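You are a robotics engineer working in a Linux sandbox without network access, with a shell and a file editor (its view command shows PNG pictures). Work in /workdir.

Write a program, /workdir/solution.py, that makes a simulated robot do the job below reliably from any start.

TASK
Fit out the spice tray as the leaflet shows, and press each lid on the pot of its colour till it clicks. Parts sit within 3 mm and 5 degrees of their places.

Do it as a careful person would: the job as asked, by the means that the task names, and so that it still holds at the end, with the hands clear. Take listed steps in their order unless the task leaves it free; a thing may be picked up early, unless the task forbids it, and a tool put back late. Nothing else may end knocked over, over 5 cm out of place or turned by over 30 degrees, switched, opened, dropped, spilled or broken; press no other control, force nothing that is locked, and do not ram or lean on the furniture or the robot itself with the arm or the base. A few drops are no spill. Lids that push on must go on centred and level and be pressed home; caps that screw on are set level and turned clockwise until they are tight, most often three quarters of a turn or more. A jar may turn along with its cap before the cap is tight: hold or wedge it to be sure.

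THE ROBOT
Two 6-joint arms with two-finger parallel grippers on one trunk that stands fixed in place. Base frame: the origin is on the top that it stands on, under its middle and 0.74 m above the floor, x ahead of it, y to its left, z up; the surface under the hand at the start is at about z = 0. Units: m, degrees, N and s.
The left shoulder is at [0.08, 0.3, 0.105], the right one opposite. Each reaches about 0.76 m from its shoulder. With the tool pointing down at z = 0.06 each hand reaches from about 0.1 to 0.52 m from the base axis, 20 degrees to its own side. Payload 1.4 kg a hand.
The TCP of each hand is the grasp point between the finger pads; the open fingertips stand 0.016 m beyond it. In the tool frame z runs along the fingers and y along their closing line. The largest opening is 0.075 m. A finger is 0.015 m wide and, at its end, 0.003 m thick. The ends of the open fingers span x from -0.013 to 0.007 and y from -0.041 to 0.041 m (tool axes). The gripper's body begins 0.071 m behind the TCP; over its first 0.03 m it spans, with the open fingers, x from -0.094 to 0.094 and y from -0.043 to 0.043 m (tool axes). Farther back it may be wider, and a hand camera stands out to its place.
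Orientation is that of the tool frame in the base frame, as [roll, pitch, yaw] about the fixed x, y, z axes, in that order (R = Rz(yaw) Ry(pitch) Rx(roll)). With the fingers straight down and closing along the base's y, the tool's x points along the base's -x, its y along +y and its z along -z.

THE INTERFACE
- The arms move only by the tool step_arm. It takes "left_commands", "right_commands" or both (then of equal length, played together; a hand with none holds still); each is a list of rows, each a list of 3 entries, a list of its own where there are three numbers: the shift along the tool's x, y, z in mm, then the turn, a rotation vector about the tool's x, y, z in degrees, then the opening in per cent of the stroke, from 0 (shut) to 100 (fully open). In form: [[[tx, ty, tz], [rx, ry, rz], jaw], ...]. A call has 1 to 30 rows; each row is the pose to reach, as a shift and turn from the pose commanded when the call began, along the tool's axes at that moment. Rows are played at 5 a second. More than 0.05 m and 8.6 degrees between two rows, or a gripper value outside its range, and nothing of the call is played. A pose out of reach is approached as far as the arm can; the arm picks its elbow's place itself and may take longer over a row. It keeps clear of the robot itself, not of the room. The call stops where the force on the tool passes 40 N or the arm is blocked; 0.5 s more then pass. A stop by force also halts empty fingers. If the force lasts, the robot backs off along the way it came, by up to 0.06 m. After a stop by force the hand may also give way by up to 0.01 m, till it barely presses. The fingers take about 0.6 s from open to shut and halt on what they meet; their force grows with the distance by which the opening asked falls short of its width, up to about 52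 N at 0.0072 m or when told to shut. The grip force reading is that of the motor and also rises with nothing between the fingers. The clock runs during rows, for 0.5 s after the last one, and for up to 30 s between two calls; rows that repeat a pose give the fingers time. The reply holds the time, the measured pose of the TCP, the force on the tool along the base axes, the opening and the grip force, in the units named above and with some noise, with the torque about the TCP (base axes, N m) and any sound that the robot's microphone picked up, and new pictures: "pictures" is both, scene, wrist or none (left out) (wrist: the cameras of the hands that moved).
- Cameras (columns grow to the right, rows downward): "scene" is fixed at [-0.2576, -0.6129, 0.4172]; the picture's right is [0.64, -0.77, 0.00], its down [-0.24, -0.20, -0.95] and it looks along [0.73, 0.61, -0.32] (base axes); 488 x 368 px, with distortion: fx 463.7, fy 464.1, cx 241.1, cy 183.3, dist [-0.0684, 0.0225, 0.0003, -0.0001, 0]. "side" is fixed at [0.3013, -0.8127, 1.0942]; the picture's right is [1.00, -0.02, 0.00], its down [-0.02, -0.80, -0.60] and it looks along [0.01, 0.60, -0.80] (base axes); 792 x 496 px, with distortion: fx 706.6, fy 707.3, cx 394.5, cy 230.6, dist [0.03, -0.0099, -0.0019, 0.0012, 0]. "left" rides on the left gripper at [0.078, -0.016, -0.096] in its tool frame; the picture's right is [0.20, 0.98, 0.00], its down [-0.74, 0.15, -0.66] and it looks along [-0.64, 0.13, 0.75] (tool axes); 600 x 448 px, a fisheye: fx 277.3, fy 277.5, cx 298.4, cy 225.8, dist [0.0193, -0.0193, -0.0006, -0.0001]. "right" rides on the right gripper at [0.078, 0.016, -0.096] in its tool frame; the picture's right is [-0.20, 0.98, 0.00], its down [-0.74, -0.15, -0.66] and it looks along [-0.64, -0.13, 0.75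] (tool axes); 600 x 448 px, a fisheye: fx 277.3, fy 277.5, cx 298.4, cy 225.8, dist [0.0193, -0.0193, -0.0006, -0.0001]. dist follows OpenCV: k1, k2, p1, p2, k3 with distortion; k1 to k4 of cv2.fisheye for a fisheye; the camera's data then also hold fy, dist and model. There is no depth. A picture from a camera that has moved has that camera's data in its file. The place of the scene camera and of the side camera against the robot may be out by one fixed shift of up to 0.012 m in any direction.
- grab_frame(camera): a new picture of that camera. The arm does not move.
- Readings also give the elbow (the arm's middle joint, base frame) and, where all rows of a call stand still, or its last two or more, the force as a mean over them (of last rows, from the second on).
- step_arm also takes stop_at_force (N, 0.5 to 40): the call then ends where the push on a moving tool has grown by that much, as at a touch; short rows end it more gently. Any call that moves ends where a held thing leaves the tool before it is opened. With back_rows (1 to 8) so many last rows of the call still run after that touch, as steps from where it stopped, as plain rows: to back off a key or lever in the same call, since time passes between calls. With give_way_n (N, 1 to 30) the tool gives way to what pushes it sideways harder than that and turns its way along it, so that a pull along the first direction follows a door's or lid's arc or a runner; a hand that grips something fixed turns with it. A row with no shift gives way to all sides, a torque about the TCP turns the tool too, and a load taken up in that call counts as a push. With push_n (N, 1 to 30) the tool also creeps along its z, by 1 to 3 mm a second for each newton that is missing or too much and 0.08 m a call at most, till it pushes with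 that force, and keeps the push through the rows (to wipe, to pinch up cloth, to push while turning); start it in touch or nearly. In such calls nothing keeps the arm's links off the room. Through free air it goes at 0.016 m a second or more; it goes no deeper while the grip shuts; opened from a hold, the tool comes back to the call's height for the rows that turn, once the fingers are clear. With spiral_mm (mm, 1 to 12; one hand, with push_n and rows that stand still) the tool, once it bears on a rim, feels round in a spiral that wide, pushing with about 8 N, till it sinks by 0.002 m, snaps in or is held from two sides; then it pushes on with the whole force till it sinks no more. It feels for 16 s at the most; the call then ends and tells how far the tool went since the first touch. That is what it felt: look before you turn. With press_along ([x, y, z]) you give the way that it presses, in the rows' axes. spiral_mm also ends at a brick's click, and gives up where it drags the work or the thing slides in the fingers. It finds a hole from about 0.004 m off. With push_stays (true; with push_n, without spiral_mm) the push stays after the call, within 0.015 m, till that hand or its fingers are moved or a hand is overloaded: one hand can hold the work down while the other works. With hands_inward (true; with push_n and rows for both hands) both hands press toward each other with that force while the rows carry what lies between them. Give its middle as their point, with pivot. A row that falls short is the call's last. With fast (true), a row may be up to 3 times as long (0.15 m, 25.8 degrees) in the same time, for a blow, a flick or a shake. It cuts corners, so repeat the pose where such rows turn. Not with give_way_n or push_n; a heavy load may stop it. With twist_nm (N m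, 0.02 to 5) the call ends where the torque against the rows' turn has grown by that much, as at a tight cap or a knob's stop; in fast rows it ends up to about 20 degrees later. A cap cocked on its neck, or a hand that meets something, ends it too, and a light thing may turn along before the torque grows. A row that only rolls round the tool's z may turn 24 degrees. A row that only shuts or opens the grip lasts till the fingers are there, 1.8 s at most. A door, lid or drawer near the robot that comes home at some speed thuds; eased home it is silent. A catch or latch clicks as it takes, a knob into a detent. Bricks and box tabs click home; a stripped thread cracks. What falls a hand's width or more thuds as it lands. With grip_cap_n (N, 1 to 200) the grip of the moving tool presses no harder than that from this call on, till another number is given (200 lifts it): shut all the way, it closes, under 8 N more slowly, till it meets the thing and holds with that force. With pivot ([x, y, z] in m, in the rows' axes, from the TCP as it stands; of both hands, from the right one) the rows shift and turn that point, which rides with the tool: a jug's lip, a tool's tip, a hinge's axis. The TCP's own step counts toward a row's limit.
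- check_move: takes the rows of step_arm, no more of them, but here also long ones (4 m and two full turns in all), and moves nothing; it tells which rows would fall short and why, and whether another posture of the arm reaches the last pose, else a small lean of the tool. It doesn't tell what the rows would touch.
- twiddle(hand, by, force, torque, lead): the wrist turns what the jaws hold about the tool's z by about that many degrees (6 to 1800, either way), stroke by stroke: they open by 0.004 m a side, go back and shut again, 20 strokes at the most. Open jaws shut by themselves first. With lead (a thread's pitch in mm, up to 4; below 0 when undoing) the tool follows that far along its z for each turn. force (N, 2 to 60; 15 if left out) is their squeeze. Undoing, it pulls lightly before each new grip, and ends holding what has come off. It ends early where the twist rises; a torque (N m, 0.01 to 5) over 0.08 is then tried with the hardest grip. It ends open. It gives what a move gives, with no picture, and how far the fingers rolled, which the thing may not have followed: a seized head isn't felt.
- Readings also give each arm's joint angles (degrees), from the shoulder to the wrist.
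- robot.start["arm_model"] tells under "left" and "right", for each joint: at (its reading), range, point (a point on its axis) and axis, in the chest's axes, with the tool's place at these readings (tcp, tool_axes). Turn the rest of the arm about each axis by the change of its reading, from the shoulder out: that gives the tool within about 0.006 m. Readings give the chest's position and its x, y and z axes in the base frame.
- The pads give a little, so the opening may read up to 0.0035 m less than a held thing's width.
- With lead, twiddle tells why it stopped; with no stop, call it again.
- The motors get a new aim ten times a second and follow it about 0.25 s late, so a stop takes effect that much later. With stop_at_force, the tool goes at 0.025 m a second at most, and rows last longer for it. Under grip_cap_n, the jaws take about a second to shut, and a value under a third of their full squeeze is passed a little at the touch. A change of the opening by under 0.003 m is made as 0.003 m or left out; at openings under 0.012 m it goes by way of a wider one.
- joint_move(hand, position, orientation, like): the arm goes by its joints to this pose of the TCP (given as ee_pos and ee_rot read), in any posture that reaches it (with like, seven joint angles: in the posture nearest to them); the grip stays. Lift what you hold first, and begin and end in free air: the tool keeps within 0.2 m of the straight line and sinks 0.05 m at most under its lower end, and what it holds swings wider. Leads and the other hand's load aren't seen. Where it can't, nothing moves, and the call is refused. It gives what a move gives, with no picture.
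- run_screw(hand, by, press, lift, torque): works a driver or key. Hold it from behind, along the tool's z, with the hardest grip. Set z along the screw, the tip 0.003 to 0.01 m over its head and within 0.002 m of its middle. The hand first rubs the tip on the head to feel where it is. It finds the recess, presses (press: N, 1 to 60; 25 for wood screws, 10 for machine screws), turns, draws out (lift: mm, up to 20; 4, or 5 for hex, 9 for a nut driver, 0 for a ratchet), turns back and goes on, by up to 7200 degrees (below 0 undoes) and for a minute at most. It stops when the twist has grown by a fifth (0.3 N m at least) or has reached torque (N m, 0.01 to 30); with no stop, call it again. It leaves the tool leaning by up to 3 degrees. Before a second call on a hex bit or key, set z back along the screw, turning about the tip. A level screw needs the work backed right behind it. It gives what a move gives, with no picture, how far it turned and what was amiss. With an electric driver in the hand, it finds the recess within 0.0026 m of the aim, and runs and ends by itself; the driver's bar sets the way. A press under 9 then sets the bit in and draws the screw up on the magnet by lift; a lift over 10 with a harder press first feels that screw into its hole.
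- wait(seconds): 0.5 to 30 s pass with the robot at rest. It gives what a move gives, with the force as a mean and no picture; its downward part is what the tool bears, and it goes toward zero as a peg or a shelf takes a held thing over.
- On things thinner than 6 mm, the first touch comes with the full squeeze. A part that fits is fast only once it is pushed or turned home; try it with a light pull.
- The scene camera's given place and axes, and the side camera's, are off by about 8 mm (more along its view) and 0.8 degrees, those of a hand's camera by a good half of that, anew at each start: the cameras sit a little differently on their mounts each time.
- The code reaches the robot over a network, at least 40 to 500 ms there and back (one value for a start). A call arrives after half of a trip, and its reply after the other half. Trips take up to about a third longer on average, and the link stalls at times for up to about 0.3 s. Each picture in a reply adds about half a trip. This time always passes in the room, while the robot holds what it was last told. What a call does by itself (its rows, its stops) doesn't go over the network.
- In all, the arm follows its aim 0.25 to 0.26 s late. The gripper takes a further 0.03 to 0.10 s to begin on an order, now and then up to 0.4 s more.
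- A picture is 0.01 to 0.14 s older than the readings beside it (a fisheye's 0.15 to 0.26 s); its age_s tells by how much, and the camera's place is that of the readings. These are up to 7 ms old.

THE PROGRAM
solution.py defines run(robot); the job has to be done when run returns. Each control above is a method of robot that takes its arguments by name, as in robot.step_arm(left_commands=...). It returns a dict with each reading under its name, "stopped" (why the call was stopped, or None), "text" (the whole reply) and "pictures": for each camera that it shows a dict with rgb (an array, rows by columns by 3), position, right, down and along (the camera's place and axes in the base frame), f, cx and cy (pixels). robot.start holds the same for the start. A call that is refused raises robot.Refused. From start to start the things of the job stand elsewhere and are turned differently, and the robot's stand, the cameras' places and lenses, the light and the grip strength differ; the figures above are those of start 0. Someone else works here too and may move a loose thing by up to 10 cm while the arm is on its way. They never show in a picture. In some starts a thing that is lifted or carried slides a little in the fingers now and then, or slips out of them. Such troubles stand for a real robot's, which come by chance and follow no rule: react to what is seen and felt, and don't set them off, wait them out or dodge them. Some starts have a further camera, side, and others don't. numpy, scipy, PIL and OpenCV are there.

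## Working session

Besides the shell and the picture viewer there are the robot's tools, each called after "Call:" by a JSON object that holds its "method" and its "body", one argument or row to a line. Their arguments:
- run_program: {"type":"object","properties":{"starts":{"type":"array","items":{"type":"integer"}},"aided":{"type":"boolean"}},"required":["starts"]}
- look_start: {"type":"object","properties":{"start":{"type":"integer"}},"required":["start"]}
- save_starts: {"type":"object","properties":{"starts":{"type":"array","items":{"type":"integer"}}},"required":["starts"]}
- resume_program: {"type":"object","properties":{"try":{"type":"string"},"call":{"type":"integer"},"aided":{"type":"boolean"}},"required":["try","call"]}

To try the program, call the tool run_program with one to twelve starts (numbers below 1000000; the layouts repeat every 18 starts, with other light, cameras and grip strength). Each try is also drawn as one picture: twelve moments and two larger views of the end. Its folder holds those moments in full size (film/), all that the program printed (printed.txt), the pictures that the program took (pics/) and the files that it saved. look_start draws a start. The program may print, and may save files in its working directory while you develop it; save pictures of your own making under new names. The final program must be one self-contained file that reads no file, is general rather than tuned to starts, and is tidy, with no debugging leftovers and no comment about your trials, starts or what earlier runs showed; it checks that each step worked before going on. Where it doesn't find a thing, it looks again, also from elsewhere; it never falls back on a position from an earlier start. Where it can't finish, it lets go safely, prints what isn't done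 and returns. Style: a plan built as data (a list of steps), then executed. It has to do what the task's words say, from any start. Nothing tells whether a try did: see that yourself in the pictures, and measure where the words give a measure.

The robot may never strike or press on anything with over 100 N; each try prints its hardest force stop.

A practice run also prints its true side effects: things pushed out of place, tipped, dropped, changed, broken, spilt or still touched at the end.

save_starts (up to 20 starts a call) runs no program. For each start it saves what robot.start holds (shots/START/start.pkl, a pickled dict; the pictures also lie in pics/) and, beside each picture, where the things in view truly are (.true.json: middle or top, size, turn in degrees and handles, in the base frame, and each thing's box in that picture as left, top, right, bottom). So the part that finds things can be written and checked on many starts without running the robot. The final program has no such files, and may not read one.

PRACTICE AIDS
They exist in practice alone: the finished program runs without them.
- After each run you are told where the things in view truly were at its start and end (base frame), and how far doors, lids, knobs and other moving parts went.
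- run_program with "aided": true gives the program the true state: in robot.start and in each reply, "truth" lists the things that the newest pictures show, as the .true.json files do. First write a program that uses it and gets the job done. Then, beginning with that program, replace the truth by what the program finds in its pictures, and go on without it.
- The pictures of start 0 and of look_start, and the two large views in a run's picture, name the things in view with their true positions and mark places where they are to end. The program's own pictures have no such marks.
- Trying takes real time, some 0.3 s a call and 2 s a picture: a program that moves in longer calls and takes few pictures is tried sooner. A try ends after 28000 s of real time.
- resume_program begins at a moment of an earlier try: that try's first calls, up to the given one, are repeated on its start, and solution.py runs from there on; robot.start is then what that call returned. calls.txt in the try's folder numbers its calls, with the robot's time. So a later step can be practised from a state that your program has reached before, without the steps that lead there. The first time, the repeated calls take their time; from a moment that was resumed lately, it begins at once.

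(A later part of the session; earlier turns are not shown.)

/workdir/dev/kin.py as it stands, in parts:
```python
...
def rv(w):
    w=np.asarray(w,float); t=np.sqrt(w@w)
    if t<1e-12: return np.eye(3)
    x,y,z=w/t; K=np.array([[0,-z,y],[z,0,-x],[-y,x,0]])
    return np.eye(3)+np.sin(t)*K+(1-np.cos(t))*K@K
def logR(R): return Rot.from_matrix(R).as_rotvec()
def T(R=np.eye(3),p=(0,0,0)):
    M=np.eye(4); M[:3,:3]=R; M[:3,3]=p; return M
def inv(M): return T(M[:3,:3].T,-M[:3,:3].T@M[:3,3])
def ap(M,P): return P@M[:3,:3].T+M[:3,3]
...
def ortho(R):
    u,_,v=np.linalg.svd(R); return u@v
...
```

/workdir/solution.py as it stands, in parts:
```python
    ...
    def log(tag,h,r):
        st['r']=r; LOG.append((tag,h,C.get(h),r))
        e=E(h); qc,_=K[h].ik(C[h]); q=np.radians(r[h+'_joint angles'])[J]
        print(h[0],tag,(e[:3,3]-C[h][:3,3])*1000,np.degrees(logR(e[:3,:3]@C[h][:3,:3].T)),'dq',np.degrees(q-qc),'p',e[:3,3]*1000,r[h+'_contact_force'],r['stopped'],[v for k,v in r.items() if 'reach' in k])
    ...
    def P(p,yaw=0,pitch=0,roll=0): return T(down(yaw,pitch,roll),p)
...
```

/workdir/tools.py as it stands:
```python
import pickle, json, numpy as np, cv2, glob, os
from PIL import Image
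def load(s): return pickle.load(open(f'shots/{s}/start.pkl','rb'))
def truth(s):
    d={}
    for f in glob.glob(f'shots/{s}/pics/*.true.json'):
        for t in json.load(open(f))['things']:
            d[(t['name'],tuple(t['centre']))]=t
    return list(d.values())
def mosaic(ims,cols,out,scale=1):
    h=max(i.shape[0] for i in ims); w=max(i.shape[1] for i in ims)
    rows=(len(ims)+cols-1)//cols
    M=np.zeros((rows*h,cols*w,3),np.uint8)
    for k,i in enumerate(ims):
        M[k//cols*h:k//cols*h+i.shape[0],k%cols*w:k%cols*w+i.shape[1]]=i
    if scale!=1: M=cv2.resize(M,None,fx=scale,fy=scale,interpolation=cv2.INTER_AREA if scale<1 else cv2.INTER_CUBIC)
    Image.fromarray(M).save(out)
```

```bash
cd /workdir; sed -n 1,74p runs/004_start0/printed.txt | sed -e 's/ None \[\]//' -e 's/ p \[/ p[/' -e 's/\] \[[^]]*,.*$/]/' -e 's/  */ /g' | cut -c1-140
```

```text
l jm [ 1.8 -0.6 0.1] [-0.39 0.1 -0.37] dq [-0.1 0.47 -0.56 0.18 -0.47 -0.38] p[381.8 249.4 120.1]
r jm [ 1.3 -1.6 -0.6] [-0.49 0.1 -0.09] dq [ 0.02 0.43 -0.21 -0.1 0.52 0.04] p[ 301.3 -351.6 129.4]
l [-0.6 -0.2 2.4] [ 0.1 0.28 -0.1 ] dq [ 0.06 0.23 -0.8 0.91 -0.07 -0.02] p[339.4 19.8 82.4]
l step0+1 [-0.2 -0.8 1.9] [ 0.1 0.28 -0.1 ] dq [ 0.02 0.31 -0.92 0.86 -0.06 0.04] p[340.5 19.2 81.9]
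l step0+1 [-0.5 -0.4 1.9] [ 0.1 0.28 -0. ] dq [-0.01 0.19 -0.74 0.8 -0.05 0.01] p[340.9 19.6 81.9]
l step0+1 [-0.3 0.5 2. ] [0.1 0.28 0.1 ] dq [-0.04 0.07 -0.56 0.75 -0.14 0.08] p[341.8 20.5 82. ]
l step0+1 [-1.2 0.4 2. ] [0.1 0.28 0.1 ] dq [ 0.03 -0.05 -0.38 0.69 -0.03 0.14] p[341.6 20.4 82. ]
l step0+1 [-1.8 0.4 2. ] [0.1 0.28 0.1 ] dq [ 0.09 -0.17 -0.2 0.64 -0.02 0.21] p[341.7 20.4 82. ]
l step0+1 [-1.3 -0.5 1.5] [ 0.07 0.19 -0. ] dq [ 0.16 0.01 -0.42 0.58 -0.01 0.18] p[342.9 19.5 81.5]
l step0+1 [-1.3 0.9 1.7] [0.07 0.19 0.1 ] dq [ 0.03 -0.11 -0.24 0.52 0. 0.14] p[343.6 20.9 81.7]
l step0+1 [-1.9 0.8 1.7] [0.07 0.19 0.1 ] dq [ 0.1 -0.24 -0.05 0.46 0.01 0.21] p[343.7 20.8 81.7]
l step0+1 [-2.6 0.8 1.7] [0.07 0.19 0.1 ] dq [ 0.16 -0.36 0.13 0.41 0.02 0.28] p[343.7 20.8 81.7]
l step0-1 [-1.6 0.6 1.6] [0.03 0.09 0.1 ] dq [ 0.1 -0.24 -0.05 0.36 0.01 0.21] p[344. 20.6 81.6]
l step0-1 [-0.9 0.6 1.6] [0.03 0.09 0.1 ] dq [ 0.03 -0.11 -0.24 0.42 0. 0.14] p[344. 20.6 81.6]
l step0-1 [-0.4 0. 1.5] [0.07 0.19 0.1 ] dq [-0.04 0.11 -0.42 0.48 -0.01 0.08] p[343.8 20. 81.5]
l step0-1 [ 0.2 -0.1 1.6] [0.07 0.19 0.1 ] dq [-0.01 0.23 -0.6 0.54 -0.02 0.01] p[343.7 19.9 81.6]
l step0-1 [ 0.9 -0.1 1.5] [0.07 0.19 0.1 ] dq [-0.07 0.35 -0.78 0.59 -0.03 -0.06] p[343.7 19.9 81.5]
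l step0-1 [0.5 0.3 0.4] [0.2 0.25 0.02] dq [-0.04 0.37 -0.66 0.65 -0.04 -0.02] p[342.6 20.3 80.4]
l step0-1 [1.2 0.4 0.1] [0.23 0.34 0.02] dq [-0.11 0.49 -0.84 0.7 -0.05 -0.19] p[342.6 20.4 80.1]
l step0-1 [ 1.4 1.6 -0.6] [0.1 0.28 0.1 ] dq [-0.38 0.31 -0.32 0.26 -0.16 -0.26] p[342.1 21.6 79.4]
l step0-1 [ 1.3 0.9 -1.2] [0.23 0.34 0.02] dq [-0.24 0.43 -0.4 0.31 -0.17 -0.22] p[341.3 20.9 78.8]
l step1+1 [ 1.5 -0.1 -1.2] [ 0.1 0.28 -0. ] dq [-0.17 0.55 -0.58 0.28 -0.16 -0.16] p[341.5 20.6 78.8]
l step1+1 [ 2.1 0.2 -1.1] [0.1 0.28 0.1 ] dq [-0.3 0.56 -0.66 0.34 -0.15 -0.19] p[342.1 21.6 78.9]
l step1+1 [ 1.1 0.2 -1.8] [0.1 0.28 0.1 ] dq [-0.13 0.48 -0.33 0.1 -0.14 -0.12] p[341.1 22.3 78.2]
l step1+1 [ 0.5 -0.4 -0.7] [ 0.07 0.19 -0. ] dq [-0.06 0.3 -0.31 0.17 -0.13 -0.05] p[340.5 22.4 79.3]
l step1+1 [ 0.5 0.1 -1.6] [0.1 0.28 0.1 ] dq [-0.09 0.42 -0.18 0.13 -0.12 0.03] p[340.5 23.6 78.4]
l step1+1 [ 0.4 -0.7 -1.7] [0.19 0.25 0.12] dq [-0.02 0.53 -0.36 0.19 -0.1 0.1 ] p[340.4 23.5 78.3]
l step1+1 [ 0. -0.2 -1.3] [0.19 0.25 0.12] dq [-0.05 0.45 -0.33 0.15 -0.09 0.07] p[340. 24.7 78.7]
l step1+1 [-0.6 0.1 -2. ] [0.2 0.25 0.02] dq [ 0.02 0.27 0.1 0.01 -0.08 0.04] p[339.4 25.7 78. ]
l step1+1 [-0.3 -0.1 -2.4] [0.2 0.25 0.02] dq [-0. 0.38 0.03 -0.03 -0.07 0.01] p[339.7 26.2 77.6]
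l step1-1 [-0.3 0.6 -2.4] [0.2 0.25 0.02] dq [-0.08 0.27 0.2 -0.09 -0.08 -0.06] p[339.7 26.2 77.6]
l step1-1 [-0.5 1. -2.4] [0.2 0.25 0.02] dq [-0.05 0.15 0.27 -0.15 -0.09 -0.03] p[339.5 25.9 77.6]
l step1-1 [-0.3 0.5 -1.1] [ 0.03 0.09 -0.1 ] dq [-0.02 0.03 0.14 -0.11 -0.1 -0.1 ] p[339.7 24.7 78.9]
l step1-1 [-0.5 0.9 -1.1] [ 0.03 0.09 -0.1 ] dq [-0.09 -0.08 0.32 -0.17 -0.12 -0.17] p[339.5 24.4 78.9]
l step1-1 [ 0.6 0.4 -0.3] [-0.13 -0.06 -0.12] dq [-0.06 -0.1 0.19 -0.23 -0.13 -0.15] p[340.6 23.2 79.7]
l step1-1 [ 0.6 1.1 -0.3] [-0.13 -0.06 -0.12] dq [-0.13 -0.22 0.37 -0.3 -0.14 -0.32] p[340.6 23.2 79.7]
l step1-1 [0.1 0.9 0.7] [-0.25 -0.12 -0.14] dq [-0.1 -0.34 0.34 -0.26 -0.15 -0.19] p[340.1 22.3 80.7]
l step1-1 [0.1 1.5 0.7] [-0.25 -0.12 -0.14] dq [-0.17 -0.45 0.52 -0.32 -0.16 -0.26] p[340.1 22.2 80.7]
l step1-1 [0.9 1.4 0.5] [-0.25 -0.12 -0.14] dq [-0.24 -0.27 0.4 -0.29 -0.17 -0.32] p[340.9 21.4 80.5]
l step2+1 [-0.3 0.9 0.3] [-0.13 -0.06 -0.12] dq [-0.14 -0.36 0.54 -0.34 -0.17 -0.22] p[339.7 20.9 81. ]
l step2+1 [-0.6 1.3 0.1] [-0.09 0.03 -0.12] dq [-0.14 -0.36 0.59 -0.3 -0.17 -0.22] p[339.4 21.3 81.5]
l step2+1 [ 0.1 1.4 -0.7] [-0.09 0.03 -0.02] dq [-0.14 -0.35 0.64 -0.45 -0.17 -0.22] p[340.1 21.4 81.4]
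l step2+1 [0.5 1.3 0.1] [-0.09 0.03 -0.02] dq [-0.24 -0.24 0.29 -0.21 -0.17 -0.22] p[340.5 21.3 82.9]
l step2+1 [1. 0.9 0.4] [-0.22 -0.03 -0.03] dq [-0.24 -0.23 0.24 -0.27 -0.17 -0.22] p[341. 20.9 83.9]
l step2+1 [0.5 1.2 0.2] [-0.09 0.03 -0.02] dq [-0.24 -0.23 0.19 -0.12 -0.17 -0.22] p[340.5 21.2 84.4]
l step2+1 [-0.2 1.3 -0.3] [-0.06 0.13 -0.02] dq [-0.14 -0.22 0.44 -0.18 -0.17 -0.22] p[339.8 21.3 84.6]
l step2+1 [-0.1 0.7 -0.5] [-0.09 0.03 -0.02] dq [-0.14 -0.22 0.39 -0.23 -0.17 -0.12] p[339.9 20.7 85.1]
l step2+1 [-0.5 1. -1.1] [-0.06 0.13 -0.02] dq [-0.14 -0.21 0.54 -0.29 -0.17 -0.12] p[339.5 21. 85.2]
l step2-1 [-0.5 0.9 -0.5] [-0.06 0.13 -0.12] dq [-0.14 -0.12 0.39 -0.13 -0.17 -0.12] p[339.5 20.9 85.1]
l step2-1 [0. 0.9 0.1] [-0.09 0.03 -0.02] dq [-0.14 -0.12 0.24 -0.08 -0.17 -0.12] p[340. 20.9 85. ]
l step2-1 [0. 0.9 0.9] [-0.09 0.03 -0.02] dq [-0.14 -0.13 0.09 0.08 -0.17 -0.12] p[340. 20.9 85.1]
l step2-1 [0.7 0.6 1.2] [-0.22 -0.03 -0.03] dq [-0.24 -0.13 -0.06 0.03 -0.17 -0.12] p[340.7 20.6 84.7]
l step2-1 [0.7 0.6 2.1] [-0.22 -0.03 -0.03] dq [-0.14 -0.14 -0.21 0.19 -0.17 -0.12] p[340.7 20.6 84.9]
l step2-1 [0.4 0.4 1.4] [-0.22 -0.03 -0.03] dq [-0.14 -0.15 -0.16 0.15 -0.17 -0.12] p[340.4 20.4 83.5]
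l step2-1 [0.7 0.7 1.2] [-0.22 -0.03 -0.03] dq [-0.14 -0.16 -0.01 0. -0.17 -0.12] p[340.7 20.7 82.6]
l step2-1 [0.7 0.7 1.8] [-0.22 -0.03 -0.03] dq [-0.14 -0.16 -0.16 0.16 -0.17 -0.12] p[340.7 20.7 82.5]
l step2-1 [1.1 0.4 1.7] [-0.22 -0.03 -0.03] dq [-0.14 -0.07 -0.3 0.21 -0.17 -0.12] p[341.1 20.4 81.7]
l move [0.47 0.36 0.1 ] [-0.09 0.03 -0.02] dq [-0.15 -0.06 0.1 -0.11 -0.17 -0.13] p[341.1 19.7 83.3]
l dither1 [-0.83 -0.34 -0.4 ] [ 0.09 -0.03 0.12] dq [0.15 0.04 0. 0.09 0.13 0.17] p[339.8 19. 82.8]
l move [ 0.25 -0.26 -0.11] [-0.07 -0.19 -0. ] dq [ 0.03 -0.1 0.23 -0.31 0.09 0.06] p[341.4 16.4 84.9]
l dither1 [-0.95 0.24 1.09] [-0.09 0.03 -0.12] dq [ 0.03 -0.2 0.03 0.09 -0.11 -0.04] p[340.2 16.9 86.1]
l move [-1.97 -0.6 0.71] [ 0. -0. 0.1] dq [ 0.23 -0.25 0.15 0.09 0.07 0.35] p[345.7 20.8 82.2]
l dither1 [ 0.43 -0.2 -1.09] [ 0.25 0.12 -0.07] dq [ 0.03 0.35 -0.25 0.09 0.07 -0.05] p[348.1 21.2 80.4]
l move [ 1.05 0.72 -3.1 ] [ 0.23 0.34 -0.08] dq [-0.19 0.52 -0.16 -0.03 -0.08 -0.27] p[342.4 19. 78.6]
l dither1 [-1.05 0.82 -0.6 ] [0.19 0.25 0.12] dq [0.01 0.02 0.14 0.17 0.02 0.13] p[340.3 19.1 81.1]
l move [ 0.08 0.01 -2.37] [0.39 0.5 0.03] dq [-0.05 0.69 -0.46 0.41 -0.08 -0.01] p[329.8 17.2 73.1]
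l dither2 [-1.32 1.11 -0.07] [-0.06 0.13 0.18] dq [-0.05 -0.31 0.54 -0.09 -0.18 0.09] p[328.4 18.3 75.4]
l move [-0.06 1.14 0.61] [-0.15 0.16 0.07] dq [-0.19 -0.21 0.14 0.07 -0.28 -0.05] p[326. 15.6 74.5]
l dither2 [0.94 0.74 0.91] [ 0.06 -0.13 -0.08] dq [-0.09 -0.01 -0.16 0.17 0.12 -0.25] p[327. 15.2 74.8]
l move [ 0.18 -0.08 -0.74] [ 0.4 -0.04 -0.03] dq [ 0.04 0.32 -0.3 0.23 0.24 -0.03] p[328.3 19.6 72.5]
l dither2 [ 0.58 -0.38 0.16] [ 0.18 -0.07 -0.27] dq [ 0.14 0.32 -0.5 0.33 0.14 -0.23] p[328.7 19.3 73.4]
l move [-0.65 -1.15 1.4 ] [ 0.06 -0.13 -0.08] dq [ 0.29 -0.02 -0.37 0.26 0.19 0.12] p[334.3 15.2 76.4]
l dither2 [-0.85 -0.75 -1. ] [ 0.1 0.28 -0.1 ] dq [ 0.19 0.38 -0.27 0.26 -0.11 0.02] p[334.1 15.6 74. ]
l tray [0.5 0.3 1.4] [-0.59 0. -0.2 ] dq [-0.26 -0.49 0.45 -0.47 -0.44 -0.43] p[340.5 -29.7 71.4]
```

```bash
cd /workdir; cat > dev/vis.py <<'EOF'
import numpy as np, cv2
from kin import *
class View:
    def __init__(s,p):
        s.rgb=p['rgb']; s.f=np.array([p['f'],p['fy']]); s.c=np.array([p['cx'],p['cy']]); s.k=np.array(p['dist']); s.fish=p['model']=='fisheye'
        s.C=T(ortho(np.c_[p['right'],p['down'],p['along']]),p['position'])
        s.img=cv2.GaussianBlur(s.rgb.astype(np.float32),(0,0),0.6)
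    def proj(s,P):
        r=np.hypot(P[...,0],P[...,1])+1e-12; t=np.arctan2(r,P[...,2]); t2=t*t; k=s.k
        d=t*(1+t2*(k[0]+t2*(k[1]+t2*(k[2]+t2*k[3]))))
        return P[...,:2]*(d/r)[...,None]*s.f+s.c
    def ray(s,uv):
        m=(np.asarray(uv,float)-s.c)/s.f; d=np.linalg.norm(m,axis=-1)+1e-12; t=d.copy(); k=s.k
        for i in range(12):
            t2=np.minimum(t,1.5)**2; t=d/(1+t2*(k[0]+t2*(k[1]+t2*(k[2]+t2*k[3]))))
        return np.concatenate([m*(np.sin(t)/d)[...,None],np.cos(t)[...,None]],-1)
    def sample(s,uv,img=None):
        img=s.img if img is None else img
        u=np.asarray(uv,np.float32); sh=u.shape[:-1]; u=u.reshape(-1,sh[-1],2)
        o=cv2.remap(img,u[...,0],u[...,1],cv2.INTER_LINEAR,borderMode=cv2.BORDER_REPLICATE)
        return o.reshape(sh+img.shape[2:])
def draw(v,pts,out,scale=3,box=None,gamma=0.7):
    from PIL import Image
    a=(255*(v.rgb/255.)**gamma).astype(np.uint8)
    x0,y0,x1,y1=box or (0,0,a.shape[1],a.shape[0])
    a=cv2.resize(a[y0:y1,x0:x1],None,fx=scale,fy=scale,interpolation=cv2.INTER_CUBIC)
    for uv,col in pts:
        for u in np.reshape(uv,(-1,2)):
            if np.all(np.abs(u)<5000): cv2.circle(a,(int(round((u[0]-x0+.5)*scale-.5)),int(round((u[1]-y0+.5)*scale-.5))),1,col,-1)
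    if out: Image.fromarray(a).save(out)
    return a
def seg(a,b,step=0.003):
    a=np.array(a,float); b=np.array(b,float); n=max(2,int(np.linalg.norm(b-a)/step))
    t=(np.arange(n)+.5)/n
    return a+(b-a)*t[:,None],np.tile((b-a)/np.linalg.norm(b-a),(n,1))
EOF
cat > /tmp/t.py <<'EOF'
import sys; sys.path.insert(0,'dev'); sys.path.insert(0,'.')
from vis import *; from tools import *
L=pickle.load(open('runs/004_start0/log.pkl','rb'))
W=T(rv([0,0,-np.pi/2]),[0.348,-0.04,0])
def rect(a,b,z): 
    c=[(-a,-b,z),(a,-b,z),(a,b,z),(-a,b,z)]
    return np.concatenate([seg(c[i],c[(i+1)%4])[0] for i in range(4)])
ims=[]
for t,h,C,r in L[1:]:
    if h in r['pictures']:
        v=View(r['pictures'][h]); X=inv(v.C)@W
        ims.append(draw(v,[(v.proj(ap(X,rect(.091,.063,.036))),(0,255,0))],None,1))
print(len(ims))
mosaic([ims[i] for i in (0,1,2,3,4,5,16,17,18,19,20,21)],4,'/tmp/a.png',0.75)
EOF
python3 /tmp/t.py
```

```text
32
```

View /tmp/a.png

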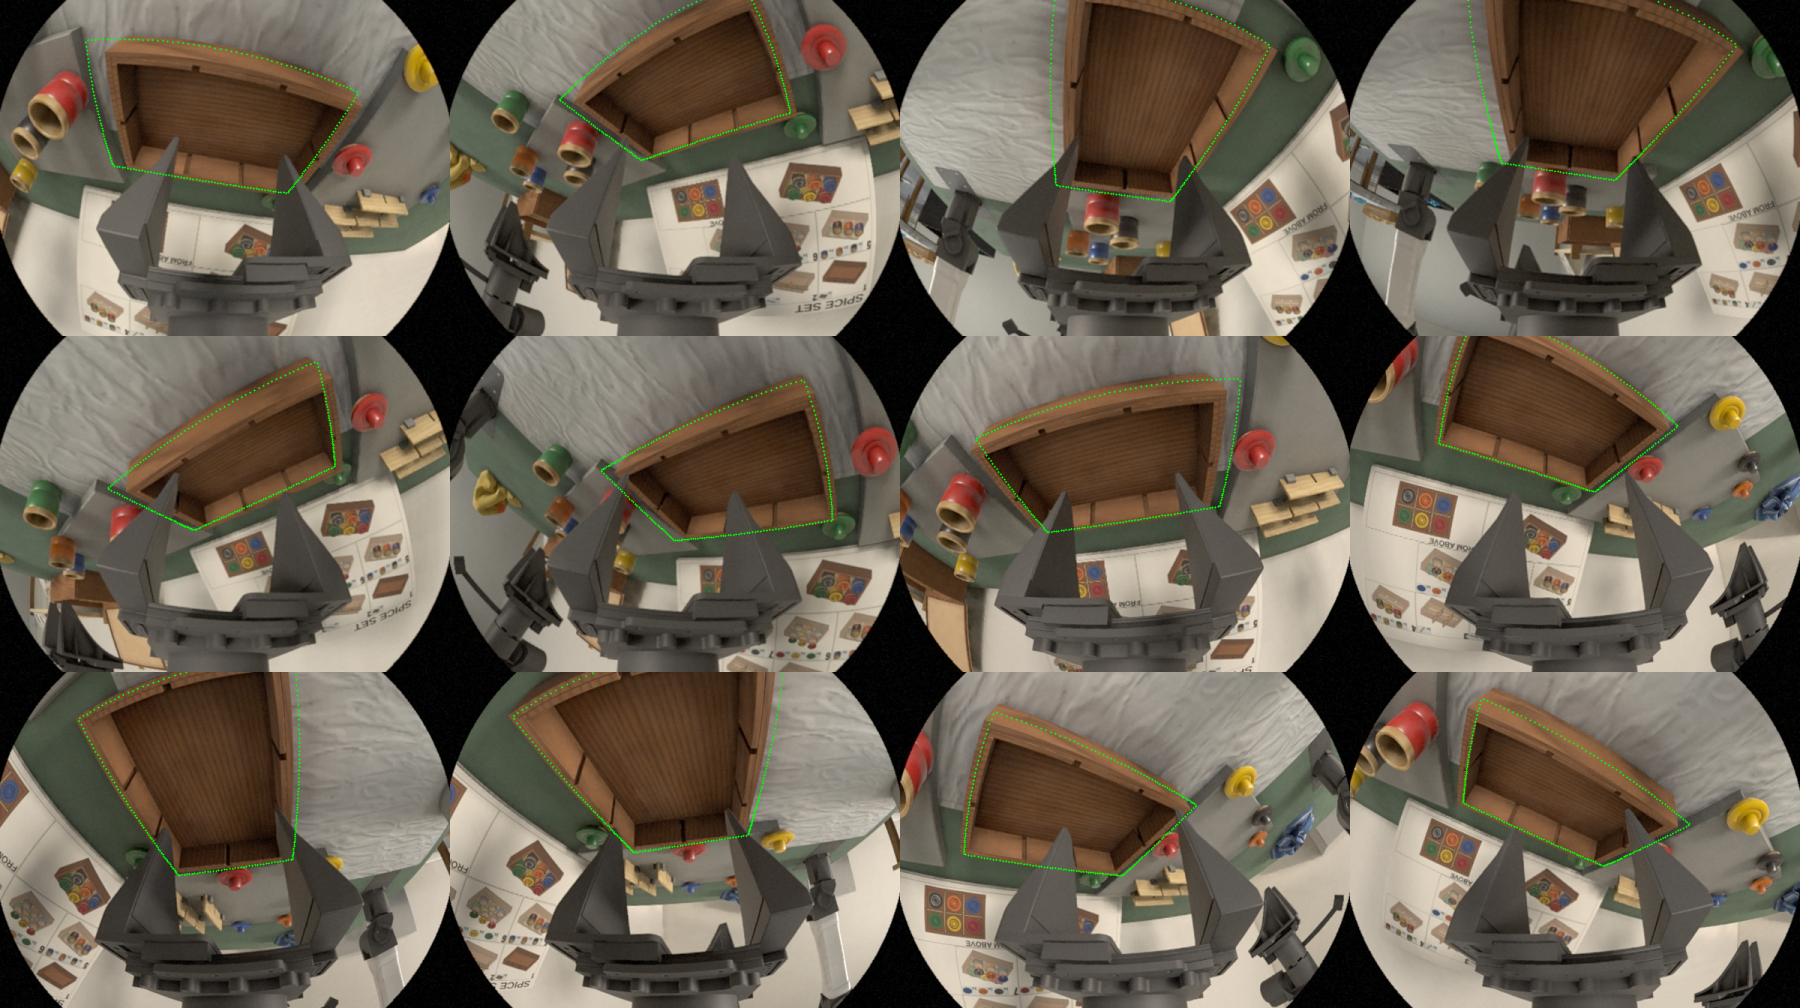

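```bash
cd /workdir; python3 -c "
from tools import *
mosaic([load(s)['pictures']['left' if s%2 else 'right']['rgb'] for s in range(18)],5,'/tmp/a.png',0.62)
for s in range(18):
    p=load(s)['pictures']['left']; q=load(s)['pictures']['right']
    print(s,p['f'],p['cx'],p['cy'],p['dist'],p['rgb'].shape,p['rgb'][425:445,260:330].reshape(-1,3).mean(0).round(),q['f'],q['rgb'][425:445,270:340].reshape(-1,3).mean(0).round(), p['rgb'][425:445,260:330,1].std().round(1))
"
```

```text
0 277.3 298.4 225.8 [ 0.0193 -0.0193 -0.0006 -0.0001] (448, 600, 3) [36. 33. 30.] 277.3 [27. 25. 23.] 9.6
1 277.3 298.4 225.8 [ 0.0193 -0.0193 -0.0006 -0.0001] (448, 600, 3) [49. 49. 47.] 277.3 [56. 57. 54.] 9.5
2 277.3 298.4 225.8 [ 0.0193 -0.0193 -0.0006 -0.0001] (448, 600, 3) [44. 42. 39.] 277.3 [45. 47. 46.] 6.0
3 277.3 298.4 225.8 [ 0.0193 -0.0193 -0.0006 -0.0001] (448, 600, 3) [37. 36. 32.] 277.3 [35. 35. 32.] 2.6
4 277.3 298.4 225.8 [ 0.0193 -0.0193 -0.0006 -0.0001] (448, 600, 3) [33. 32. 29.] 277.3 [48. 47. 40.] 6.8
5 277.3 298.4 225.8 [ 0.0193 -0.0193 -0.0006 -0.0001] (448, 600, 3) [39. 36. 32.] 277.3 [27. 26. 23.] 5.8
6 277.3 298.4 225.8 [ 0.0193 -0.0193 -0.0006 -0.0001] (448, 600, 3) [28. 27. 23.] 277.3 [29. 30. 28.] 7.9
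7 277.3 298.4 225.8 [ 0.0193 -0.0193 -0.0006 -0.0001] (448, 600, 3) [52. 50. 48.] 277.3 [47. 45. 43.] 6.0
8 277.3 298.4 225.8 [ 0.0193 -0.0193 -0.0006 -0.0001] (448, 600, 3) [29. 28. 25.] 277.3 [51. 48. 44.] 5.9
9 277.3 298.4 225.8 [ 0.0193 -0.0193 -0.0006 -0.0001] (448, 600, 3) [38. 37. 35.] 277.3 [34. 35. 32.] 5.2
10 277.3 298.4 225.8 [ 0.0193 -0.0193 -0.0006 -0.0001] (448, 600, 3) [42. 41. 38.] 277.3 [51. 48. 45.] 6.8
11 277.3 298.4 225.8 [ 0.0193 -0.0193 -0.0006 -0.0001] (448, 600, 3) [36. 36. 32.] 277.3 [36. 35. 33.] 4.7
12 277.3 298.4 225.8 [ 0.0193 -0.0193 -0.0006 -0.0001] (448, 600, 3) [27. 27. 27.] 277.3 [49. 50. 51.] 5.1
13 277.3 298.4 225.8 [ 0.0193 -0.0193 -0.0006 -0.0001] (448, 600, 3) [35. 36. 36.] 277.3 [43. 42. 40.] 7.9
14 277.3 298.4 225.8 [ 0.0193 -0.0193 -0.0006 -0.0001] (448, 600, 3) [25. 31. 34.] 277.3 [43. 42. 41.] 8.5
15 277.3 298.4 225.8 [ 0.0193 -0.0193 -0.0006 -0.0001] (448, 600, 3) [35. 29. 25.] 277.3 [37. 38. 40.] 5.8
16 277.3 298.4 225.8 [ 0.0193 -0.0193 -0.0006 -0.0001] (448, 600, 3) [44. 43. 40.] 277.3 [48. 44. 40.] 8.2
17 277.3 298.4 225.8 [ 0.0193 -0.0193 -0.0006 -0.0001] (448, 600, 3) [43. 43. 40.] 277.3 [34. 35. 33.] 6.0
```

View /tmp/a.png

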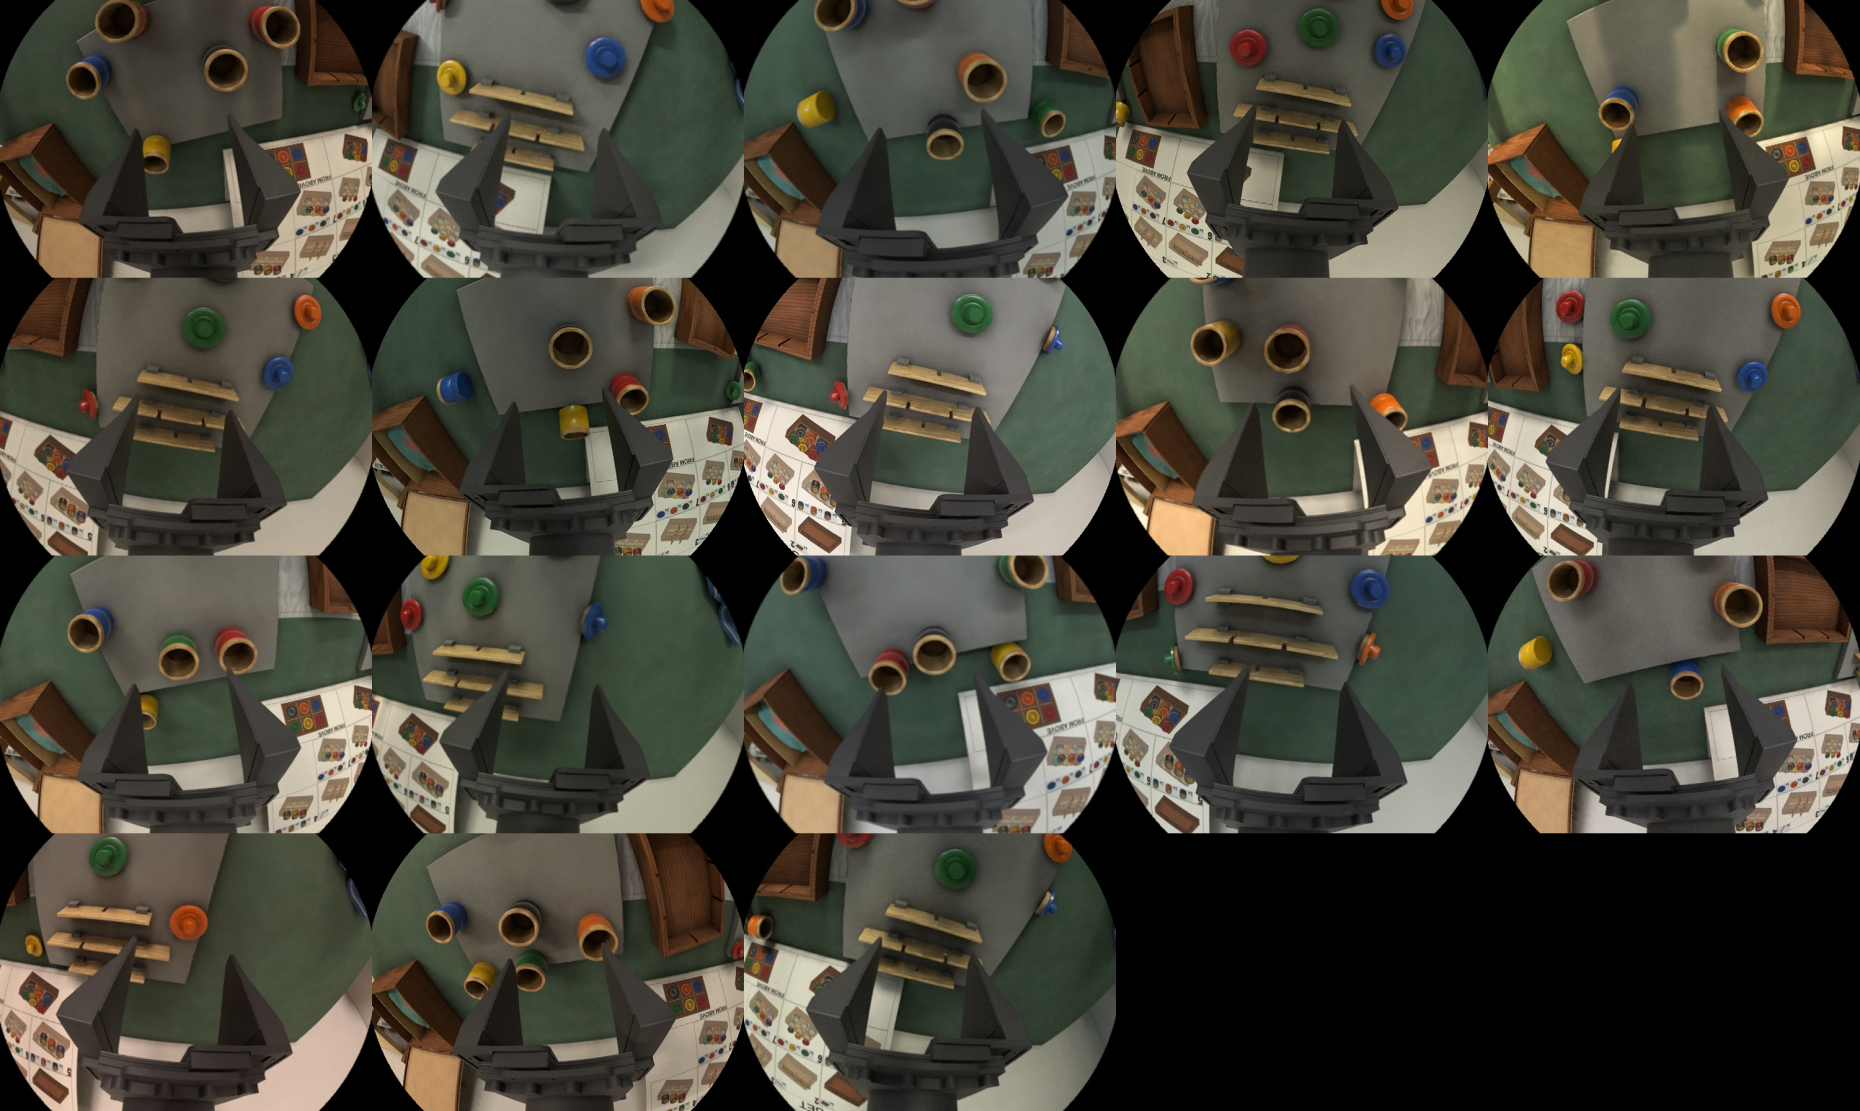

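```bash
cd /workdir; cat > /tmp/t.py <<'EOF'
import sys; sys.path.insert(0,'dev'); sys.path.insert(0,'.')
from vis import *; from tools import *
np.set_printoptions(precision=2,suppress=True,linewidth=200)
L=pickle.load(open('runs/004_start0/log.pkl','rb'))
W=T(rv([0,0,-np.pi/2]),[0.348,-0.04,0])
A,B,H,a,b,FL=.091,.063,.036,.082,.054,.006
def tray_edges(c):
    out=[]
    def add(p,q,n,kind,step=.003):
        P,D=seg(p,q,step); out.append((P,D,np.tile(n,(len(P),1)),np.full(len(P),kind)))
    for ax,(e,l,ei,li) in enumerate([(A,B,a,b),(B,A,b,a)]):
        for s in (1,-1):
            n=np.eye(3)[ax]*s; t=np.eye(3)[1-ax]; z=np.eye(3)[2]
            vis=c@n>e
            if vis:
                add(n*e-t*l,n*e+t*l,-z,0)
                add(n*e-t*l+z*H,n*e+t*l+z*H,z,2)
            else: add(n*e-t*l+z*H,n*e+t*l+z*H,n+z,0)
            add(n*ei-t*li+z*H,n*ei+t*li+z*H,-n,1)
            for u in (1,-1):
                if vis and not c@t*u>l: add(n*e+t*l*u,n*e+t*l*u+z*H,t*u,0)
            if c@n<ei-.02: add(n*ei-t*li*.8+z*FL,n*ei+t*li*.8+z*FL,-n,3)
    return [np.concatenate(x) for x in zip(*out)]
def brown(v):
    im=v.img/np.array([1.1,1.04,1.]); s=im.sum(2)+15
    return np.clip(((im[...,0]-im[...,1])/s-0.03)/0.07,0,1).astype(np.float32)
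def grip(v):
    im=v.img/np.array([1.1,1.04,1.]); m=((im.max(2)-im.min(2)<8)&(im.max(2)<75)).astype(np.uint8); m[:170]=0
    m=cv2.morphologyEx(m,cv2.MORPH_OPEN,np.ones((3,3)))
    n,l=cv2.connectedComponents(m); m=(l==np.bincount(l[400:440,270:330].ravel())[1:].argmax()+1).astype(np.uint8)
    m=cv2.dilate(m,np.ones((9,9)))
    yy,xx=np.mgrid[:448,:600]; m[np.hypot(xx-298,yy-226)>292]=1; m[:3]=1
    return m.astype(np.float32)
def fit(v,X):
    F=brown(v); G=grip(v)
    for rng,fine in [(30,0),(20,0),(10,0),(5,0),(3,1),(2,1),(2,1),(2,1)]:
        P,D,N,kind=tray_edges(inv(X)[:3,3])
        Pc=ap(X,P); uv=v.proj(Pc); t=v.proj(ap(X,P+1e-4*D))-uv; t/=np.linalg.norm(t,axis=1)[:,None]
        n=np.c_[t[:,1],-t[:,0]]; n*=np.sign(((v.proj(ap(X,P+1e-4*N))-uv)*n).sum(1))[:,None]
        ds=0.25 if fine else 1; s=np.arange(-rng-1,rng+1.01,ds)
        g=uv[:,None]+s[None,:,None]*n[:,None]
        if fine:
            pr=sum(v.sample(g+k*t[:,None]) for k in (-1.5,0,1.5))/3
            gr=np.linalg.norm(pr[:,4:]-pr[:,:-4],axis=2); s=s[2:-2]
        else:
            pr=v.sample(g,F); gr=(pr[:,:-2]-pr[:,2:])*30; s=s[1:-1]; gr[kind>0]=0
        k=np.clip((gr*np.exp(-.5*(s/rng)**2)).argmax(1),1,len(s)-2); i=np.arange(len(k))
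        y0,y1,y2=gr[i,k-1],gr[i,k],gr[i,k+1]; off=s[k]+ds*np.clip(.5*(y0-y2)/np.minimum(y0-2*y1+y2,-1e-6),-2,2)
        ob=uv+off[:,None]*n
        w=np.clip((y1-2)/8,0,1)*(v.sample(ob[None],G)[0]<.01)*(v.sample(uv[None],G)[0]<.01)*(kind<2)
        for it in range(6):
            Pc=ap(X,P); uv=v.proj(Pc); r=((ob-uv)*n).sum(1)
            Jp=np.stack([((v.proj(Pc+1e-6*e)-uv)*n).sum(1)/1e-6 for e in np.eye(3)],1)
            Jm=Jp@X[:3,:3]; Jc=np.c_[Jm,np.cross(P,Jm)]
            sc=0.4 if fine else rng/4; ww=w/(1+(r/sc)**2)
            d=np.linalg.solve(Jc.T@(Jc*ww[:,None])+np.diag([1e2]*3+[1e1]*3)*(1 if fine else 100),Jc.T@(ww*r)); X=X@T(rv(d[3:]),d[:3])
    ok=(v.sample(uv[None],G)[0]<.01)&(y1>4)
    mm=r/np.maximum(np.linalg.norm(Jm,axis=1),1)*1000
    return X,uv,ob,w,r,kind,ok
ims=[];res=[]
for t,h,C,r in L[1:]:
    if h in r['pictures']:
        v=View(r['pictures'][h]); X,uv,ob,w,rr,kind,ok=fit(v,inv(v.C)@W)
        Ct=W@inv(X); res.append((h,r[h+'_joint angles'],v.C,Ct))
        print(h[0],(Ct[:3,3]-v.C[:3,3])*1000,np.degrees(logR(Ct[:3,:3]@v.C[:3,:3].T)),'med',np.array([np.median(rr[ok&(kind==k)]) for k in range(4)]),'mad %.2f'%np.median(abs(rr[w>.5])),(w>.5).sum())
        ims.append(draw(v,[(uv,(0,255,0))],None,2,(50,0,550,280)))
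pickle.dump(res,open('/tmp/res.pkl','wb'))
mosaic([ims[i] for i in (0,2,17,18)],2,'/tmp/a.png',0.8)
EOF
python3 /tmp/t.py 2>&1 | grep -v -i warn
```

```text
l [-10.4   -7.1    2.96] [-1.48 -0.37 -0.56] med [-0.21 -0.17  1.05 -1.49] mad 0.21 304
l [-13.14  -2.2    0.29] [-1.05 -0.83 -0.59] med [-0.1  -0.09  0.71 -1.5 ] mad 0.18 345
l [-10.19   4.13  -0.75] [-1.52 -1.05 -0.41] med [-0.05 -0.08  0.05 -1.9 ] mad 0.23 290
l [-10.23   4.05  -0.75] [-1.36 -1.43 -0.66] med [-0.06 -0.42  0.23 -1.78] mad 0.20 262
l [-14.92  -4.99  -1.25] [-0.97 -0.1  -0.32] med [-0.09 -0.11  0.69 -1.65] mad 0.22 327
l [-12.21  -0.99   2.76] [-1.13 -0.95 -0.6 ] med [-0.04 -0.12  0.84 -1.68] mad 0.19 339
l [-15.08  -5.13  -0.95] [-0.99 -0.09 -0.32] med [-0.12 -0.13  0.69 -1.59] mad 0.22 326
l [-14.31  -3.57   1.11] [-1.02 -0.46 -0.6 ] med [-0.1  -0.1   0.82 -1.49] mad 0.19 329
l [-14.5   -1.55   0.48] [-0.95 -0.71 -0.69] med [-0.11 -0.2   0.68 -1.74] mad 0.26 362
l [-14.48  -3.59   1.32] [-1.01 -0.52 -0.67] med [-0.1  -0.11  0.88 -1.5 ] mad 0.21 327
l [-13.52  -3.99   1.28] [-1.17 -0.46 -0.5 ] med [-0.08 -0.11  0.85 -1.42] mad 0.16 321
l [-13.07  -2.69   1.25] [-1.06 -0.42 -0.44] med [-0.13 -0.11  0.84 -1.5 ] mad 0.19 333
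l [-13.75  -6.18   1.18] [-1.18 -0.51 -0.62] med [-0.2  -0.17  0.59 -1.4 ] mad 0.25 316
l [-13.93  -3.13   1.  ] [-0.98 -0.5  -0.51] med [-0.11 -0.14  0.84 -1.52] mad 0.21 332
l [-12.22   1.32  -0.16] [-1.31 -0.68 -0.57] med [-0.05 -0.08  0.75 -1.75] mad 0.21 318
l [-13.67  -2.91   1.09] [-1.06 -0.46 -0.48] med [-0.09 -0.12  0.81 -1.48] mad 0.21 330
r [-8.09  7.   -1.27] [ 0.81 -0.85  0.42] med [-0.17 -0.16  1.03 -1.62] mad 0.21 287
r [-9.1   6.56 -1.32] [-0.31 -1.28  0.1 ] med [-0.13 -0.14  0.86 -1.55] mad 0.19 310
r [-8.67  2.22 -0.56] [-0.13 -2.06  0.19] med [-0.13 -0.22  0.36 -1.7 ] mad 0.36 274
r [-7.85  1.78  0.21] [-0.24 -2.13  0.29] med [-0.1  -0.66  0.33 -2.  ] mad 0.25 266
r [-8.79  4.54 -0.36] [-0.29 -1.45  0.17] med [-0.1  -0.17  0.98 -1.76] mad 0.20 335
r [-10.86   7.95  -2.36] [-0.02 -0.91 -0.1 ] med [-0.14 -0.18  0.84 -1.74] mad 0.20 339
r [-9.14  5.08 -0.04] [-0.33 -1.46  0.31] med [-0.09 -0.18  0.93 -1.78] mad 0.18 331
r [-9.63  6.4  -0.79] [-0.22 -1.11  0.04] med [-0.12 -0.16  0.95 -1.6 ] mad 0.21 336
r [-10.22   5.87  -0.18] [-0.24 -1.22 -0.04] med [-0.08 -0.18  0.86 -1.86] mad 0.25 361
r [-10.49   6.85  -0.83] [-0.17 -1.13  0.15] med [-0.11 -0.18  0.93 -1.54] mad 0.21 328
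r [-10.12   7.4   -1.69] [-0.18 -1.13  0.17] med [-0.13 -0.18  0.99 -1.52] mad 0.19 322
r [-10.41   6.96  -0.86] [-0.13 -1.14  0.17] med [-0.13 -0.19  0.88 -1.55] mad 0.20 330
r [-10.12   7.84  -1.98] [ 0.3  -1.13  0.32] med [-0.23 -0.25  0.74 -1.64] mad 0.30 314
r [-9.92  6.66 -1.  ] [-0.19 -1.15  0.03] med [-0.12 -0.16  0.95 -1.58] mad 0.20 335
r [-9.5   4.26 -0.78] [-0.21 -1.49  0.3 ] med [-0.07 -0.09  1.04 -1.74] mad 0.21 325
r [-10.07   6.69  -0.76] [-0.19 -1.09  0.15] med [-0.12 -0.15  0.9  -1.56] mad 0.19 327
```

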